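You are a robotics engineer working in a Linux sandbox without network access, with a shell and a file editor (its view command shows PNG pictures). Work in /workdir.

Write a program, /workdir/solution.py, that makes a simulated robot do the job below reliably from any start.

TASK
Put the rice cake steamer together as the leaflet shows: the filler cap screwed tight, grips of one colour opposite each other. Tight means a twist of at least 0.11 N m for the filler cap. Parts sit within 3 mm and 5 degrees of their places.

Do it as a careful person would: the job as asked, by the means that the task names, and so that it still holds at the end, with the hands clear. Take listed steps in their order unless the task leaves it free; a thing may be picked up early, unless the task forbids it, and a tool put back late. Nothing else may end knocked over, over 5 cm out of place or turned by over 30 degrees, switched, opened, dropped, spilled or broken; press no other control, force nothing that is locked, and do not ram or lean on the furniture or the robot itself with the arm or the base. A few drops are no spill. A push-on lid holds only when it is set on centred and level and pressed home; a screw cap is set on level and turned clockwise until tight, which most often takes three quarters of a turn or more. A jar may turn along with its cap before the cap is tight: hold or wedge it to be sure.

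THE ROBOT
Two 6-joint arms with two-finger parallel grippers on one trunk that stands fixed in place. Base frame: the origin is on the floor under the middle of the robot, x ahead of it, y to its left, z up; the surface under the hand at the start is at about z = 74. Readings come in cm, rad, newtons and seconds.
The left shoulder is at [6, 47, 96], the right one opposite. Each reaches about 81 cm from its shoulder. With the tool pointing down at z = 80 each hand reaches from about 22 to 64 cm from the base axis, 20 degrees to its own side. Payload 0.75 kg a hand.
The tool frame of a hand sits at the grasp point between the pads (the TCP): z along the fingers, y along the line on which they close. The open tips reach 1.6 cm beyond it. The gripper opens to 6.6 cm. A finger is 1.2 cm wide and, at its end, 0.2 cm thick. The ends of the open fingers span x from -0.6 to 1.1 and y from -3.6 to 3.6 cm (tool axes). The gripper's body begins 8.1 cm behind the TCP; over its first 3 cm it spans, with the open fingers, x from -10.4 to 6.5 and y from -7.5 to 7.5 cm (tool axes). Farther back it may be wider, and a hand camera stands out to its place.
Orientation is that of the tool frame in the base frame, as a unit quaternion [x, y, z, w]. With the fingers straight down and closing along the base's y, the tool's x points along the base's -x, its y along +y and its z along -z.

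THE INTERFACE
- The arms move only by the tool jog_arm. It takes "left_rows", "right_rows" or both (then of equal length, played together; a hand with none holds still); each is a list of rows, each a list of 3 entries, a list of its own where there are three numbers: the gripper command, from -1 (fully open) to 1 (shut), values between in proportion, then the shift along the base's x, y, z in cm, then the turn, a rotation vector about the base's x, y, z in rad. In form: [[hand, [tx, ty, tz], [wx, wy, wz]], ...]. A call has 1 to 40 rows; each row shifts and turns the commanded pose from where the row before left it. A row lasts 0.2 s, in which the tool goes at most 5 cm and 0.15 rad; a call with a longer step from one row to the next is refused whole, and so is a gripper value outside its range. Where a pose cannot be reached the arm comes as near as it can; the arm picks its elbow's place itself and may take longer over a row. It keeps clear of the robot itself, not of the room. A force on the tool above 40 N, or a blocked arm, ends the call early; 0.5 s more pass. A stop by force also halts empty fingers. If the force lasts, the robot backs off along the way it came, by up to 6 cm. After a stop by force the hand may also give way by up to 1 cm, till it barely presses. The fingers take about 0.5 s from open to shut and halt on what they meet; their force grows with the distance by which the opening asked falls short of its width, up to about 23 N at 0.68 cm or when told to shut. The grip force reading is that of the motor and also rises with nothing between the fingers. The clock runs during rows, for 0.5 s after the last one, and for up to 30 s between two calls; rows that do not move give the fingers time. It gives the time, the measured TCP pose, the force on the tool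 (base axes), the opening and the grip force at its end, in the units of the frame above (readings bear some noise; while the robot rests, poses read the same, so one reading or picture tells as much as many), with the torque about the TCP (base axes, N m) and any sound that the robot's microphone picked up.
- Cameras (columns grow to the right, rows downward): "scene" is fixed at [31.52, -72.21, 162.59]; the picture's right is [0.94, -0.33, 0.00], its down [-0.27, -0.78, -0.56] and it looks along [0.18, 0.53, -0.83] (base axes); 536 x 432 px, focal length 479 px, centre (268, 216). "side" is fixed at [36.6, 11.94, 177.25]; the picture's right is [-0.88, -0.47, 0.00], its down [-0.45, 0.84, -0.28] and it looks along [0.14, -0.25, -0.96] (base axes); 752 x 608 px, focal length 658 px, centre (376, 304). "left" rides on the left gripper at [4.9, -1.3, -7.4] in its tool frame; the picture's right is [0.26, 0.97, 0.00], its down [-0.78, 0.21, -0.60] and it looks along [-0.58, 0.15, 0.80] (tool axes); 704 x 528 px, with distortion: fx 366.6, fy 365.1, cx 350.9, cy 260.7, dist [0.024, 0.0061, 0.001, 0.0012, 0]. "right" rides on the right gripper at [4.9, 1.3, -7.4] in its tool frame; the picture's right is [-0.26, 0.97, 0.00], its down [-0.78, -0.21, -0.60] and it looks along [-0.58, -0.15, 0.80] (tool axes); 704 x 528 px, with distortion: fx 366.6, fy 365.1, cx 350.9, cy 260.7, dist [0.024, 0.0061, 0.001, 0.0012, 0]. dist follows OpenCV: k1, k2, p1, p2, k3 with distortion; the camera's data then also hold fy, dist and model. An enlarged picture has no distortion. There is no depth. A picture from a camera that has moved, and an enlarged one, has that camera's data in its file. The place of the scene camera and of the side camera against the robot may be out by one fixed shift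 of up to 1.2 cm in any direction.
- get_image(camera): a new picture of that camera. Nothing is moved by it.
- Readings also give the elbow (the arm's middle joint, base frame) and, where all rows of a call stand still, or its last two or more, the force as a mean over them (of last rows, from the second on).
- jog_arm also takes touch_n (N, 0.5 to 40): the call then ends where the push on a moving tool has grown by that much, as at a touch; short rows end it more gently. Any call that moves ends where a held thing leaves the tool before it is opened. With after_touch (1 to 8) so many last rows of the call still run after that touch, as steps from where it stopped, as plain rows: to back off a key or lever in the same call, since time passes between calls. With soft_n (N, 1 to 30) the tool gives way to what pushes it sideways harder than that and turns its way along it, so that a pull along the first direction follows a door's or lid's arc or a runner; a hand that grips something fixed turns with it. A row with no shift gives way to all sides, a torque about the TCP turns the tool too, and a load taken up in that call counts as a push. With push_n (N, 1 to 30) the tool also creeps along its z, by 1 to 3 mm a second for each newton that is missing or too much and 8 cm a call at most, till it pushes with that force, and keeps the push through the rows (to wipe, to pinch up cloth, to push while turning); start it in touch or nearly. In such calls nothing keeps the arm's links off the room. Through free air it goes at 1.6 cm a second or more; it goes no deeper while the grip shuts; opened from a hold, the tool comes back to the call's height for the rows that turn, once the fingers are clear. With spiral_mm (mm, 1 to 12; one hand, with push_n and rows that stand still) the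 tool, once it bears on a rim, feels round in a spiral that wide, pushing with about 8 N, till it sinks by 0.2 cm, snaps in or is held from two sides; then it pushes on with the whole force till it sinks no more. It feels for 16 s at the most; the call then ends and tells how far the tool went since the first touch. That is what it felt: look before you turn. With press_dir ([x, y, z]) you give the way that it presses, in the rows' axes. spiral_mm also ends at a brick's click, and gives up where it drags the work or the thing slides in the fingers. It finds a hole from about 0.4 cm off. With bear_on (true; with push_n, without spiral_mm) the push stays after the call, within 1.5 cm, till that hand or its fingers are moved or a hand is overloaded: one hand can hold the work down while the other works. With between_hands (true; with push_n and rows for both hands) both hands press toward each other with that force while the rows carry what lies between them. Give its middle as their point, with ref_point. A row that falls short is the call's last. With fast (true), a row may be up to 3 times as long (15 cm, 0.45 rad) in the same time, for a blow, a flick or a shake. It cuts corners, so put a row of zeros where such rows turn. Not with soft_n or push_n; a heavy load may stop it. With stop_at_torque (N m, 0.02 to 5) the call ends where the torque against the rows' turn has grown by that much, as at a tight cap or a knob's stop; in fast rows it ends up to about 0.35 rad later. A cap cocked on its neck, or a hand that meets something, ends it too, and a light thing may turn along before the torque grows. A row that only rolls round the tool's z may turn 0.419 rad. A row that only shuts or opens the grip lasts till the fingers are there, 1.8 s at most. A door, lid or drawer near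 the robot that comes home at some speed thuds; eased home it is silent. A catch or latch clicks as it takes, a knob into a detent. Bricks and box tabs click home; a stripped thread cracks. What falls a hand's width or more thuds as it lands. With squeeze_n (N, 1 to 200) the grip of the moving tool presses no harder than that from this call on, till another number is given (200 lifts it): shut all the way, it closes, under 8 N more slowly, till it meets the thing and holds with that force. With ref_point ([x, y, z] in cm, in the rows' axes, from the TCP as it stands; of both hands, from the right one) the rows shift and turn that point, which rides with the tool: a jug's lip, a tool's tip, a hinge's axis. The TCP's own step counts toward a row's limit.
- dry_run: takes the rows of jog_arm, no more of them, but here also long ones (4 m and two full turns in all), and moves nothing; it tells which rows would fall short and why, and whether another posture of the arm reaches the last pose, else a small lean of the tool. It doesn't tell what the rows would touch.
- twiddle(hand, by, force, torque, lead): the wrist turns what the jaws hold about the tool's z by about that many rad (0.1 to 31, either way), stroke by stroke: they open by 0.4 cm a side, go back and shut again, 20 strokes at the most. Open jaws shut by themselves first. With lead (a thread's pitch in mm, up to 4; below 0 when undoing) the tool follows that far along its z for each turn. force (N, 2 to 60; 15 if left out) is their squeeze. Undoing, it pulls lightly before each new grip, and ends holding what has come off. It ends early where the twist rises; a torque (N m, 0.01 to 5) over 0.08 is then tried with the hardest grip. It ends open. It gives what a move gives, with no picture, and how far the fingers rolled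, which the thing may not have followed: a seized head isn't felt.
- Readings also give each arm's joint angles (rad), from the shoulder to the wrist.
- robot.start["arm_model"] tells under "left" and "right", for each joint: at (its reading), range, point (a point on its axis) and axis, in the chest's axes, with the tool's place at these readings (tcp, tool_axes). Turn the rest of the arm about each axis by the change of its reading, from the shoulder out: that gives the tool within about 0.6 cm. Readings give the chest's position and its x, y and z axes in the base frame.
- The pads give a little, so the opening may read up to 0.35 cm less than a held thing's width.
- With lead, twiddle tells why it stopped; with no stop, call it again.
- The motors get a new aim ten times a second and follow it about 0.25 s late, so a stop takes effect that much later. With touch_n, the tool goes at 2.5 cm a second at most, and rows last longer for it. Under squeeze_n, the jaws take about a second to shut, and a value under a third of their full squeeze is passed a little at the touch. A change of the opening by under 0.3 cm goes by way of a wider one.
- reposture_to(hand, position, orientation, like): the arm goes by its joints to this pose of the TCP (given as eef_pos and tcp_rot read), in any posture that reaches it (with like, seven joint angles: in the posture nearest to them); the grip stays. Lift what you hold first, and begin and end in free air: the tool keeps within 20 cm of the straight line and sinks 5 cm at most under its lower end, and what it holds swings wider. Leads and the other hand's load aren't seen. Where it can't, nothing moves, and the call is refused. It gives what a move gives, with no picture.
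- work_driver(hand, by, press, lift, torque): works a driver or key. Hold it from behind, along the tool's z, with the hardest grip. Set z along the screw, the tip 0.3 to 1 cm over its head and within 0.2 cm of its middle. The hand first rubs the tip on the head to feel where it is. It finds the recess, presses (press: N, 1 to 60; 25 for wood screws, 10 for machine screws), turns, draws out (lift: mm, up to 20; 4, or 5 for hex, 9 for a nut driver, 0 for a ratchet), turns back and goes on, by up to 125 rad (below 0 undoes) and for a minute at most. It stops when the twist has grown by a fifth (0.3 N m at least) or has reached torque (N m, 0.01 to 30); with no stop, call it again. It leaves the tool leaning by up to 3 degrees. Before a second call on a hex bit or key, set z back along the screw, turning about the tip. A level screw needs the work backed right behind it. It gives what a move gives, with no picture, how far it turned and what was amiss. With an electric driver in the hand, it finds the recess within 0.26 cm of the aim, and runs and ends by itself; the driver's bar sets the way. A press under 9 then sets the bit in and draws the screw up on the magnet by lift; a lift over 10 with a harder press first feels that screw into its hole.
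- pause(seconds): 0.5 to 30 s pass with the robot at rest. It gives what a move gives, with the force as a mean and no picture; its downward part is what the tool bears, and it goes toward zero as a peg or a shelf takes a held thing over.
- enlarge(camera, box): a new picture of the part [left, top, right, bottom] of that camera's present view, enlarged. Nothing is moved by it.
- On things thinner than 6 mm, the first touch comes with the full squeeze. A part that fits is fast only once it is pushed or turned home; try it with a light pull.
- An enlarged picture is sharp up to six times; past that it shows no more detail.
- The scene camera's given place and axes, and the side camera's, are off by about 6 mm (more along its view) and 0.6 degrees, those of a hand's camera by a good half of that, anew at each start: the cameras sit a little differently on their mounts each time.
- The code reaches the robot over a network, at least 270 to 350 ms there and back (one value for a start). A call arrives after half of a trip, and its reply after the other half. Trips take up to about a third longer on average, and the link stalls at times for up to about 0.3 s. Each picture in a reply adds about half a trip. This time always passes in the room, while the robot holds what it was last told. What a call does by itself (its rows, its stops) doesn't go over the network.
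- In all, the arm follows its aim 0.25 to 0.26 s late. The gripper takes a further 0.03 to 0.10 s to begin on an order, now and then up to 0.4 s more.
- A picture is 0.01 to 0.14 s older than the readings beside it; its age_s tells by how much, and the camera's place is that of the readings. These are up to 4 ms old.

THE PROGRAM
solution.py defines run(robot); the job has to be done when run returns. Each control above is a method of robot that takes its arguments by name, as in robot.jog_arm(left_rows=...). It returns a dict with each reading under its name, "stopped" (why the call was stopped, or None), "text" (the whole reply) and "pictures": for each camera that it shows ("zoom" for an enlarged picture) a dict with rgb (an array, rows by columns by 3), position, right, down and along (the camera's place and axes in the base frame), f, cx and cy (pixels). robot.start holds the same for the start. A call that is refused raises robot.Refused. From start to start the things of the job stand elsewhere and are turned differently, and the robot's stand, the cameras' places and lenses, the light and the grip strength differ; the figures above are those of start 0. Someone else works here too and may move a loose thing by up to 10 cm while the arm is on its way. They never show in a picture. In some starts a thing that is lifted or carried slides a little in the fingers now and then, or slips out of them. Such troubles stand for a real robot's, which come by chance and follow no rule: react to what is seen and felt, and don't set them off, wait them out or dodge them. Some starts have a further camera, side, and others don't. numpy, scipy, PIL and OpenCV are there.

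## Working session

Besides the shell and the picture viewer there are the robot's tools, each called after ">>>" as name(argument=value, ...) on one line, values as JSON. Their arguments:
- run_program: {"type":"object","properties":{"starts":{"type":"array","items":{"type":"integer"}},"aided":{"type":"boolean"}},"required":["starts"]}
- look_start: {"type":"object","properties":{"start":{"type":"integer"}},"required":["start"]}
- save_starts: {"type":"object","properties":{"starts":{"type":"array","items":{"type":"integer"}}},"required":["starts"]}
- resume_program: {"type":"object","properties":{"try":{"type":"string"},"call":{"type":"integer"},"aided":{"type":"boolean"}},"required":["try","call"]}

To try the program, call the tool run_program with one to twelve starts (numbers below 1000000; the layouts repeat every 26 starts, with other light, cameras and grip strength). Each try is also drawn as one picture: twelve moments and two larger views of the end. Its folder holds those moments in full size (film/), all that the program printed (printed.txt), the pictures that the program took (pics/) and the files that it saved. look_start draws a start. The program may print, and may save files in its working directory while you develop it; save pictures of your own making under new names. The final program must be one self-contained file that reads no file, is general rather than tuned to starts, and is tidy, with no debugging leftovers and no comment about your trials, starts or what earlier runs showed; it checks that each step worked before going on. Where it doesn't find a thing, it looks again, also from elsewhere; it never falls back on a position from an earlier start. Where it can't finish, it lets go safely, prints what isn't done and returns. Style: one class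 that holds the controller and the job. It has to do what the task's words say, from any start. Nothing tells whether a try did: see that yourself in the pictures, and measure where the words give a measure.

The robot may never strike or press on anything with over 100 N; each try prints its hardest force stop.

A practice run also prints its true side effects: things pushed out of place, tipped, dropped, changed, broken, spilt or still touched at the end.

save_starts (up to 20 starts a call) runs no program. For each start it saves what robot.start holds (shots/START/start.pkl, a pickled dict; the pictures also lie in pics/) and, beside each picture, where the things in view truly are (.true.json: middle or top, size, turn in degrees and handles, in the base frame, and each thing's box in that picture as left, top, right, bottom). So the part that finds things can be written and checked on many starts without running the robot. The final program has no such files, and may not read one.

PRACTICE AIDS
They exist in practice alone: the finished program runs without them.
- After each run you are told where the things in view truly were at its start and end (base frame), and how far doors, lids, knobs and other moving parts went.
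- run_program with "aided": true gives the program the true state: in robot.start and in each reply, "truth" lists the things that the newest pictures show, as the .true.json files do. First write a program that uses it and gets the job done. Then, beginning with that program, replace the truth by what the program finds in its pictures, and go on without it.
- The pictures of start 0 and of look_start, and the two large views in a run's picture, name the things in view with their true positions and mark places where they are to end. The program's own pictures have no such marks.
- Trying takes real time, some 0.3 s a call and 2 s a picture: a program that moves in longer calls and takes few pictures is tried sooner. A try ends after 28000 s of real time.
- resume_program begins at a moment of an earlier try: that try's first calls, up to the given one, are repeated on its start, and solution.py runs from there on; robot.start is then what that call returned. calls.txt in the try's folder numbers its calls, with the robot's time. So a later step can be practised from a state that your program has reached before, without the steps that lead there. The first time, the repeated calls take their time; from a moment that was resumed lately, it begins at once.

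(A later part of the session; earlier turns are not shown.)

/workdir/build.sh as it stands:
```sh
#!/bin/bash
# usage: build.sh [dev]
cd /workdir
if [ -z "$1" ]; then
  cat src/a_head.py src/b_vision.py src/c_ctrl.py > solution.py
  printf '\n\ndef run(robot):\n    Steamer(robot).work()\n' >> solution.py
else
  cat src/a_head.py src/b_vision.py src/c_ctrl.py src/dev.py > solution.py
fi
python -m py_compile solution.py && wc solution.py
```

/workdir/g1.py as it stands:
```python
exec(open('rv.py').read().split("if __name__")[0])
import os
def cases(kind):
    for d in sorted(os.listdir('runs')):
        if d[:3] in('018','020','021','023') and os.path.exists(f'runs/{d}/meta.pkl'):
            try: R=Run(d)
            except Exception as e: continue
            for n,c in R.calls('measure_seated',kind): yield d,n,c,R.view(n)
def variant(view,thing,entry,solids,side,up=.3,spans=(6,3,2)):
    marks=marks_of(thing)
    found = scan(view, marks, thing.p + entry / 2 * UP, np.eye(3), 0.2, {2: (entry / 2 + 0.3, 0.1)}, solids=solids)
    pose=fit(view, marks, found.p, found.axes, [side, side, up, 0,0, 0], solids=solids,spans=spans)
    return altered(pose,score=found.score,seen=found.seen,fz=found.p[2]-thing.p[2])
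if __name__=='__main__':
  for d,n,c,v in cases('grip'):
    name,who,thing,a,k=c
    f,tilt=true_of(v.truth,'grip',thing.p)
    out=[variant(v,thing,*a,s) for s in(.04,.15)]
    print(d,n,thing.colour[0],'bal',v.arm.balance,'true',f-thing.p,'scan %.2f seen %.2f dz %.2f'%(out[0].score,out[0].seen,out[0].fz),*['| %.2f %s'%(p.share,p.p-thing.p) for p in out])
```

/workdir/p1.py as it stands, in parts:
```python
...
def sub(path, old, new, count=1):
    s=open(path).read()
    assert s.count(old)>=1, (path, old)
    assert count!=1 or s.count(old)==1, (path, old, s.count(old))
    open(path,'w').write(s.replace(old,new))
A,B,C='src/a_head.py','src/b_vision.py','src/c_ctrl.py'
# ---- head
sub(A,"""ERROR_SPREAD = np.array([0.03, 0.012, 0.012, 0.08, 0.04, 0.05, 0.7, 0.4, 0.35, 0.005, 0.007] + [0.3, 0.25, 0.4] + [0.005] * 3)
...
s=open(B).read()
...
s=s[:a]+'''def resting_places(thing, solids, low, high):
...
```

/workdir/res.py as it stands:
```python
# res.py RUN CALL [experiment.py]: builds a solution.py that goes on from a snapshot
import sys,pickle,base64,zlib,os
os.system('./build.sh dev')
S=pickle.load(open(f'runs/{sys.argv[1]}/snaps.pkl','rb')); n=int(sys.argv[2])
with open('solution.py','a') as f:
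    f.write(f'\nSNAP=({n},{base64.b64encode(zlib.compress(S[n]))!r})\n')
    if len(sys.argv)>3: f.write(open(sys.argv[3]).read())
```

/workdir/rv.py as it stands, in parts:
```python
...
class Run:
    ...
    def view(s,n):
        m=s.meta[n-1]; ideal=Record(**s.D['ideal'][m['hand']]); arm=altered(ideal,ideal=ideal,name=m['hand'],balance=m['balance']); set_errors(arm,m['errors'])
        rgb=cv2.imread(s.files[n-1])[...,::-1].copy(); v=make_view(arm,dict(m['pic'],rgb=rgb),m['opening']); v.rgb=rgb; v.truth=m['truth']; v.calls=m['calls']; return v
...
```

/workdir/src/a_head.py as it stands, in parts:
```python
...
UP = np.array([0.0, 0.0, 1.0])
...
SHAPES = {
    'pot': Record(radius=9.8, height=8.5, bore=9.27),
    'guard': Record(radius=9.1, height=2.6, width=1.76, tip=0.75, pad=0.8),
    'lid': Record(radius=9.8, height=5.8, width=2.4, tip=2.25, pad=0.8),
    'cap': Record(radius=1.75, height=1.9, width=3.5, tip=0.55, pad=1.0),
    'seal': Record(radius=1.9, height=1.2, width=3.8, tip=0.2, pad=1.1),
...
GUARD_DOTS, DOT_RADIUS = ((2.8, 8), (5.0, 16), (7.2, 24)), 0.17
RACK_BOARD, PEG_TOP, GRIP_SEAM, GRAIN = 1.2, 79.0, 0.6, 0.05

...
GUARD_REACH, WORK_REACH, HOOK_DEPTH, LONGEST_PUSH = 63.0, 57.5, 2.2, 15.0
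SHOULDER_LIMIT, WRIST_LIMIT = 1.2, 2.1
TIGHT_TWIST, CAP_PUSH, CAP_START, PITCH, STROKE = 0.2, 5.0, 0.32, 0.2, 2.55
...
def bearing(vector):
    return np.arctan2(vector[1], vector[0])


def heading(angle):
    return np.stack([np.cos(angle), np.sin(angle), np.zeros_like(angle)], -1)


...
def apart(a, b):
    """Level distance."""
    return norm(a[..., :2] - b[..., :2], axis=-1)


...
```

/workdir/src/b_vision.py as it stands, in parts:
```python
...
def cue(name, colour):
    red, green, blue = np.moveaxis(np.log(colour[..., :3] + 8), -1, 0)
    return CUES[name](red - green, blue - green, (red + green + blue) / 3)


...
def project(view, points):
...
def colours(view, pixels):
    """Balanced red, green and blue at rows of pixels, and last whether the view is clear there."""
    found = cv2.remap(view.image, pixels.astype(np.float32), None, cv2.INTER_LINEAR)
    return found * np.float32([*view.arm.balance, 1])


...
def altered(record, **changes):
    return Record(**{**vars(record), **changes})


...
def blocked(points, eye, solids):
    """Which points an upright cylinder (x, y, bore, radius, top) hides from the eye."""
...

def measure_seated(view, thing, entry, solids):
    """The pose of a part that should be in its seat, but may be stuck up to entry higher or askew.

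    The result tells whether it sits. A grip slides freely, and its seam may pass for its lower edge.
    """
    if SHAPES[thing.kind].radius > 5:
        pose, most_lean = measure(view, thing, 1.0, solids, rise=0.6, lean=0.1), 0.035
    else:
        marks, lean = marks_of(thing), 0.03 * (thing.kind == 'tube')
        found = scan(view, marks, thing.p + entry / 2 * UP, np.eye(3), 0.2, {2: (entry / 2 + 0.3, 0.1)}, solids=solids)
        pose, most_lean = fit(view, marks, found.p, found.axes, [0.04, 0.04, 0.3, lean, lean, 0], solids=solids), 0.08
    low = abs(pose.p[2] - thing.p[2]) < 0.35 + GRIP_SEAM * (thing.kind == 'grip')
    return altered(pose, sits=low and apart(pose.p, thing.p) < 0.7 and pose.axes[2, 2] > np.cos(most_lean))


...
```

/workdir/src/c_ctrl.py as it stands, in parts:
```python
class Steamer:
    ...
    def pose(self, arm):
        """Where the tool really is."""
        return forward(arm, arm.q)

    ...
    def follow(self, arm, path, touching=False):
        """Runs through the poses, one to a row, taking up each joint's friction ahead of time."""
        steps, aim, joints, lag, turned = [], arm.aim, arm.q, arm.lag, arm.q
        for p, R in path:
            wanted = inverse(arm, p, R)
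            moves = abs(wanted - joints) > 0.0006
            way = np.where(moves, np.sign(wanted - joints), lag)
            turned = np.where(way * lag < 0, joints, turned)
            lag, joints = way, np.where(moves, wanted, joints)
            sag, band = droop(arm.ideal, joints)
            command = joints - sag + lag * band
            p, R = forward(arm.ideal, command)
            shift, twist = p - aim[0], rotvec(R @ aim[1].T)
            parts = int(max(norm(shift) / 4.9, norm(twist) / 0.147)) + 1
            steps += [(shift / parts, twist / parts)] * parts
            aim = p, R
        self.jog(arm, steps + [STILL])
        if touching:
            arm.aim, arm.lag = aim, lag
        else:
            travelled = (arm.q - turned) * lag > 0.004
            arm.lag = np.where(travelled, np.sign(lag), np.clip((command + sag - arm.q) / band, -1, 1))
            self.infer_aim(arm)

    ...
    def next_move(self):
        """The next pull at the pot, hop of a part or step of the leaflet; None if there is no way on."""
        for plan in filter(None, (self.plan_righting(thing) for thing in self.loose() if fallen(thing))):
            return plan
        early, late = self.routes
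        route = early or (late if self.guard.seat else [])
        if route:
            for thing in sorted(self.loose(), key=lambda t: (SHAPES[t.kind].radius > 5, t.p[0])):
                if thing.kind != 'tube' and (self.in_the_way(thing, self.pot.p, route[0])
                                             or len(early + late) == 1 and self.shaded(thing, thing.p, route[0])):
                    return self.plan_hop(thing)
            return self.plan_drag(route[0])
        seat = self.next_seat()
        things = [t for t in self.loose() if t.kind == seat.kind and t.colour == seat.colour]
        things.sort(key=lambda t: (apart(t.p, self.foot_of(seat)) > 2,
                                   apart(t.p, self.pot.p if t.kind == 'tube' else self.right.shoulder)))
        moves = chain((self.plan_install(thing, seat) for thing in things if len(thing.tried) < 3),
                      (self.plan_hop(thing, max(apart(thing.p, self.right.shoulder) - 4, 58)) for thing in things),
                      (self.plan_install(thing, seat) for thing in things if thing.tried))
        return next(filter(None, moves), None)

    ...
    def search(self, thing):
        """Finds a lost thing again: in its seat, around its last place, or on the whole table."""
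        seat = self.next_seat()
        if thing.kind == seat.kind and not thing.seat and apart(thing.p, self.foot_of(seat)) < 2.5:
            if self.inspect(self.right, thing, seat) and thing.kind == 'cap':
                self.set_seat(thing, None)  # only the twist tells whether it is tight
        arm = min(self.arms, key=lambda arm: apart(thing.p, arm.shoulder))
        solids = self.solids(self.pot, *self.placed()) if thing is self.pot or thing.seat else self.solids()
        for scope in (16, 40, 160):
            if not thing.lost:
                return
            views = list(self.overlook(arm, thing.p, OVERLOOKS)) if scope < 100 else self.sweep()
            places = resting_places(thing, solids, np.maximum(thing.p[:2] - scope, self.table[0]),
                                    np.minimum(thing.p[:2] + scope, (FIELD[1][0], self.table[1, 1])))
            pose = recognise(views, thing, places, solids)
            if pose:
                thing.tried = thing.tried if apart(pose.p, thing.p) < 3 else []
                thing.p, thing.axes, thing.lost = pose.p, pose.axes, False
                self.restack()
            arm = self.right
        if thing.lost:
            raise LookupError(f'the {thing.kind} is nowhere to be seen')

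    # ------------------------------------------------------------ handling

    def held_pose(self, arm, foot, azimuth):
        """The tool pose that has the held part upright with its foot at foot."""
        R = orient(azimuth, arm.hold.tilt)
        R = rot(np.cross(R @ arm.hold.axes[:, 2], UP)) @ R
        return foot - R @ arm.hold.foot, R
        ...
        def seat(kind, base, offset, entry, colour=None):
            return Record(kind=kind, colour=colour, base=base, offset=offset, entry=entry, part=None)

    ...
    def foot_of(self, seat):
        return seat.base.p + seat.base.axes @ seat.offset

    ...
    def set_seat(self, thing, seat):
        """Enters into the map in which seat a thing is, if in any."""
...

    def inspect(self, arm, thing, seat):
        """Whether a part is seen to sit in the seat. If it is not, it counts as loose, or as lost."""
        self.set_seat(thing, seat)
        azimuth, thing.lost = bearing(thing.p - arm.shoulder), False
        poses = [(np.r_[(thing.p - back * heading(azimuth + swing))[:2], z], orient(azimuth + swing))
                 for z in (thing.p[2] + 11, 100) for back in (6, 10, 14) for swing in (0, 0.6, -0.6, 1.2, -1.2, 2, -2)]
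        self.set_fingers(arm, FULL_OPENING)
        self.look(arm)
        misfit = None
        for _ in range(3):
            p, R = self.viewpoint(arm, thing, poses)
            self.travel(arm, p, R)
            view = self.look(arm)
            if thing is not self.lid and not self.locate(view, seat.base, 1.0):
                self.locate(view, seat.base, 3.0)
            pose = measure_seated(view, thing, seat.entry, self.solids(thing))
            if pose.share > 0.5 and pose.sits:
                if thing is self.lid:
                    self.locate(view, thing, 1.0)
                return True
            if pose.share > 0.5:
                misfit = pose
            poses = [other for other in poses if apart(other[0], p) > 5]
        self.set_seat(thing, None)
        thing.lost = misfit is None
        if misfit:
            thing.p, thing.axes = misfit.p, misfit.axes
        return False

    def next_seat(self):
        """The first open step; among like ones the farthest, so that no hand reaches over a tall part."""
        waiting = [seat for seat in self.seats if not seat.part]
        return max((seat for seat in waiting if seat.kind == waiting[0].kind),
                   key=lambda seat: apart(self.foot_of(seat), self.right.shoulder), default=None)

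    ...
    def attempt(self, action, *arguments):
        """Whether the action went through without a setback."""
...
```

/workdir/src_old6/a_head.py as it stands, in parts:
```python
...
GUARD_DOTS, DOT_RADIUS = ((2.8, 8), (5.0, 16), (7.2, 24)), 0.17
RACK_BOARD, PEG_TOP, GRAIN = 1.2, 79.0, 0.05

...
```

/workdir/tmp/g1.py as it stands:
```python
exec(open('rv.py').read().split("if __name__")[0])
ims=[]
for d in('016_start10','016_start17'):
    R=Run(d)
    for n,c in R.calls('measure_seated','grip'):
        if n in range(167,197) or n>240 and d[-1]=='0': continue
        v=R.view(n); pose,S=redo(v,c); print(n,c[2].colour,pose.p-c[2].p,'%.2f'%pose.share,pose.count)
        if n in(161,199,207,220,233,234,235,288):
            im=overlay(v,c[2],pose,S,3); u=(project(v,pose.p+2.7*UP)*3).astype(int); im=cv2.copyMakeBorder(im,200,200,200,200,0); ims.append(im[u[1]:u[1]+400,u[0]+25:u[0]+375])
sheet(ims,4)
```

```bash
cd /workdir; cp -r src src_old9; cat > p3.py <<'E'
exec(open('p1.py').read().split('# ---- head')[0])
sub(A,"RACK_BOARD, PEG_TOP, GRIP_SEAM, GRAIN = 1.2, 79.0, 0.6, 0.05","RACK_BOARD, PEG_TOP, GRAIN = 1.2, 79.0, 0.05")
sub(B,'''def measure_seated(view, thing, entry, solids):
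    """The pose of a part that should be in its seat, but may be stuck up to entry higher or askew.

    The result tells whether it sits. A grip slides freely, and its seam may pass for its lower edge.
    """
    if SHAPES[thing.kind].radius > 5:
''','''def measure_sleeve(view, thing, entry, solids):
    """How far up its tube a grip is, by the band of its colour on the side that faces the camera."""
    shape, step = SHAPES[thing.kind], 0.1
    heights, length = np.arange(-1, entry + shape.height + 1, step), round((shape.height + 0.6) / step)
    side = heading(bearing(view.eye - thing.p) + np.linspace(-0.5, 0.5, 7))
    points = thing.p + shape.radius * side + heights[:, None, None] * UP
    found = colours(view, project(view, points))
    clear = (found[..., 3] > 0.99) & ~blocked(points, view.eye, solids)
    coloured = clear * cue(thing.colour, found)
    low = np.convolve((2 * coloured - clear).mean(1), np.ones(length), 'valid').argmax()
    return Record(p=thing.p + heights[low] * UP, axes=thing.axes, share=coloured[low:low + length].mean(),
                  sits=heights[low] < 1.0)


def measure_seated(view, thing, entry, solids):
    """The pose of a part that may be stuck askew or up to entry over its seat, and whether it sits."""
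    if thing.kind == 'grip':
        return measure_sleeve(view, thing, entry, solids)
    if SHAPES[thing.kind].radius > 5:
''')
sub(B,'''    low = abs(pose.p[2] - thing.p[2]) < 0.35 + GRIP_SEAM * (thing.kind == 'grip')
    return altered(pose, sits=low and apart(pose.p, thing.p) < 0.7 and pose.axes[2, 2] > np.cos(most_lean))''',
'''    near = abs(pose.p[2] - thing.p[2]) < 0.35 and apart(pose.p, thing.p) < 0.7
    return altered(pose, sits=near and pose.axes[2, 2] > np.cos(most_lean))''')
E
python p3.py; cat > g2b.py <<'E'
exec(open('g1.py').read().split('def variant')[0])
out=[]
for d,n,c,v in cases('grip'):
    name,who,thing,a,k=c
    r=measure_seated(v,thing,*a); lo=measure_seated(v,altered(thing,p=thing.p-2*UP),*a); off=measure_seated(v,altered(thing,p=thing.p+[.4,-.4,0]),*a)
    out.append((r.p[2]-thing.p[2],r.share,r.sits,lo.p[2]-thing.p[2],lo.sits,off.p[2]-thing.p[2],off.share))
print(np.percentile(np.array(out,float),[0,2,10,50,90,98,100],axis=0))
E
python g2b.py; python - <<'E'
exec(open('/workdir/rv.py').read().split("if __name__")[0])
R=Run('023_start526'); a=Record(**R.D['ideal']['right']); print(a.upper,a.fore,a.hand,a.rise)
for r in R.D['trace']:
    if 355<r['t']<376: q=r['q']; print(r['t'],r['who'],q,'bend %.2f'%(q[2]+a.rise-np.pi/2),r['F'])
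E
```

```text
[[-0.5   0.68  1.   -1.4   0.   -1.    0.11]
 [-0.41  0.78  1.   -0.41  0.   -0.91  0.11]
 [-0.3   0.8   1.   -0.3   0.   -0.8   0.13]
 [-0.2   0.87  1.   -0.2   0.   -0.5   0.65]
 [ 0.1   0.93  1.    0.1   0.    0.5   0.88]
 [ 0.11  0.94  1.    0.11  0.    0.9   0.89]
 [ 0.2   0.94  1.    0.2   1.    1.    0.9 ]]
30.581973448422193 29.997364884269423 19.970673498908344 1.3749241888820065
356.4 follow [ 0.78  0.91  0.84 -0.06  0.89  0.01] bend 0.64 [-8.9, -8.9, 1.8]
359.6 follow [ 0.78  1.09  0.72 -0.07  0.83  0.04] bend 0.52 [-11.9, -13.6, 1.4]
361.6 follow [ 0.78  1.1   0.72 -0.06  0.8   0.01] bend 0.53 [2.7, 2.2, 2.7]
363.1 steer [ 0.78  1.11  0.74 -0.07  0.79  0.01] bend 0.55 [3.9, 3.9, 1.7]
364.5 steer [ 0.78  1.12  0.74 -0.06  0.79  0.01] bend 0.54 [-13.5, -12.0, 1.7]
365.9 steer [ 0.78  1.12  0.74 -0.06  0.77  0.01] bend 0.55 [-3.4, -3.1, 1.4]
367.3 set_fingers [ 0.78  1.12  0.74 -0.06  0.77  0.01] bend 0.55 [-0.1, 0.0, 2.8]
369.4 follow [ 0.78  1.08  0.74 -0.07  0.82  0.02] bend 0.55 [8.8, 9.2, -6.7]
372.6 follow [ 0.78  1.06  0.64 -0.07  1.04  0.01] bend 0.44 [-8.0, -8.0, -3.3]
374.7 follow [ 0.78  1.05  0.54 -0.06  1.13  0.01] bend 0.34 [-2.6, -2.7, -6.3]
```

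```bash
cd /workdir; cat > p4.py <<'E'
exec(open('p1.py').read().split('# ---- head')[0])
sub(C,'''        """Runs through the poses, one to a row, taking up each joint's friction ahead of time."""
''','''        """Runs through the poses, one to a row, taking up each joint's friction ahead of time.

        A nearly straight elbow moves slowly, as its friction reads as a great force on the tool.
        """
''')
sub(C,'''            turned = np.where(way * lag < 0, joints, turned)
''','''            turned = np.where(way * lag < 0, joints, turned)
            haste = abs(wanted - joints)[2] / (ELBOW_PACE * max(wanted[2] + arm.rise - np.pi / 2, 0.3))
''')
sub(C,"norm(twist) / 0.147)) + 1","norm(twist) / 0.147, haste)) + 1")
sub(A,"SHOULDER_LIMIT, WRIST_LIMIT = 1.2, 2.1","SHOULDER_LIMIT, WRIST_LIMIT, ELBOW_PACE = 1.2, 2.1, 0.12")
sub(C,'''        seat = self.next_seat()
        if thing.kind == seat.kind and not thing.seat and apart(thing.p, self.foot_of(seat)) < 2.5:
            if self.inspect(self.right, thing, seat) and thing.kind == 'cap':
                self.set_seat(thing, None)  # only the twist tells whether it is tight
        arm =''','''        seat = self.next_seat()
        at_seat = thing.kind == seat.kind and not thing.seat and apart(thing.p, self.foot_of(seat)) < 2.5
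        if at_seat:
            self.find_in_seat(thing, seat, 0.5)
        arm =''')
sub(C,'''            arm = self.right
        if thing.lost:
            raise LookupError(f'the {thing.kind} is nowhere to be seen')
''','''            arm = self.right
        if thing.lost and at_seat:
            self.find_in_seat(thing, seat, 0.3)  # it is nowhere else, so a fainter likeness will do
        if thing.lost:
            raise LookupError(f'the {thing.kind} is nowhere to be seen')

    def find_in_seat(self, thing, seat, least):
        if self.inspect(self.right, thing, seat, least) and thing.kind == 'cap':
            self.set_seat(thing, None)  # only the twist tells whether it is tight
''')
sub(C,"def inspect(self, arm, thing, seat):","def inspect(self, arm, thing, seat, least=0.5):")
sub(C,"if pose.share > 0.5 and pose.sits:","if pose.share > least and pose.sits:")
sub(C,"            if pose.share > 0.5:\n                misfit","            if pose.share > least:\n                misfit")
E
python p4.py; cat > e6.py <<'E'
def EXPERIMENT(s):
    s.attempt(s.advance)
    for arm in s.arms: s.attempt(s.free_hand,arm) if arm.hold else None
E
python res.py 023_start526 147 e6.py
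```

```text
  1915  12497 101985 solution.py
```

>>> resume_program(try="023_start526", call=147, aided=true)

```text
start 526: the program ran to its end; ended at 414 s after 32 calls; force stops 0; side effects: none; picture: runs/024_start526/film.png
truly, at the start (base frame, cm): steamer pot middle [57.9, -1.8, 78.2], turned 102.0 degrees; splash guard middle [58.2, -30.2, 75.3], turned 138.0 degrees; steamer lid middle [61.5, 23.1, 76.9], turned 4.0 degrees; rubber seal middle [41.9, 45.4, 74.6], turned -169.0 degrees; bamboo tube middle [36.4, -24.4, 81.2], turned -82.0 degrees; woven grip middle [39.6, 20.2, 76.7], turned 43.0 degrees; rubber seal middle [41.0, 2.1, 74.6], turned -155.0 degrees; bamboo tube middle [37.3, -30.4, 81.2], turned -82.0 degrees; woven grip middle [59.8, 40.3, 76.7], turned -103.0 degrees; rubber seal middle [39.2, -11.9, 74.6], turned 89.0 degrees; bamboo tube middle [38.1, -36.3, 81.2], turned -82.0 degrees; woven grip middle [46.7, 17.6, 76.7], turned -56.0 degrees; rubber seal middle [41.3, -5.5, 74.6], turned -100.0 degrees; bamboo tube middle [39.0, -42.3, 81.2], turned -82.0 degrees; woven grip middle [49.7, 46.2, 76.7], turned -163.0 degrees; filler cap middle [34.3, -4.9, 74.9], turned 6.0 degrees
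truly, at the end (base frame, cm): steamer pot middle [53.7, -38.7, 78.2], turned 100.0 degrees; splash guard middle [53.8, -38.7, 79.9], turned 158.0 degrees; steamer lid middle [53.7, -38.5, 84.4], turned -43.0 degrees; rubber seal middle [41.9, 45.4, 74.6], turned -169.0 degrees; bamboo tube middle [36.4, -24.4, 81.2], turned -82.0 degrees; woven grip middle [39.6, 20.2, 76.7], turned 43.0 degrees; rubber seal middle [41.0, 2.1, 74.6], turned -155.0 degrees; bamboo tube middle [37.3, -30.4, 81.2], turned -82.0 degrees; woven grip middle [59.8, 40.3, 76.7], turned -103.0 degrees; rubber seal middle [39.2, -11.9, 74.6], turned 89.0 degrees; bamboo tube middle [38.1, -36.3, 81.2], turned -82.0 degrees; woven grip middle [46.7, 17.6, 76.7], turned -56.0 degrees; rubber seal middle [41.3, -5.5, 74.6], turned -100.0 degrees; bamboo tube middle [39.0, -42.3, 81.2], turned -82.0 degrees; woven grip middle [49.7, 46.2, 76.7], turned -163.0 degrees; filler cap middle [34.3, -4.9, 74.9], turned 6.0 degrees
```

```bash
cd /workdir; ./build.sh dev
```

```text
  1915  12497 101985 solution.py
```

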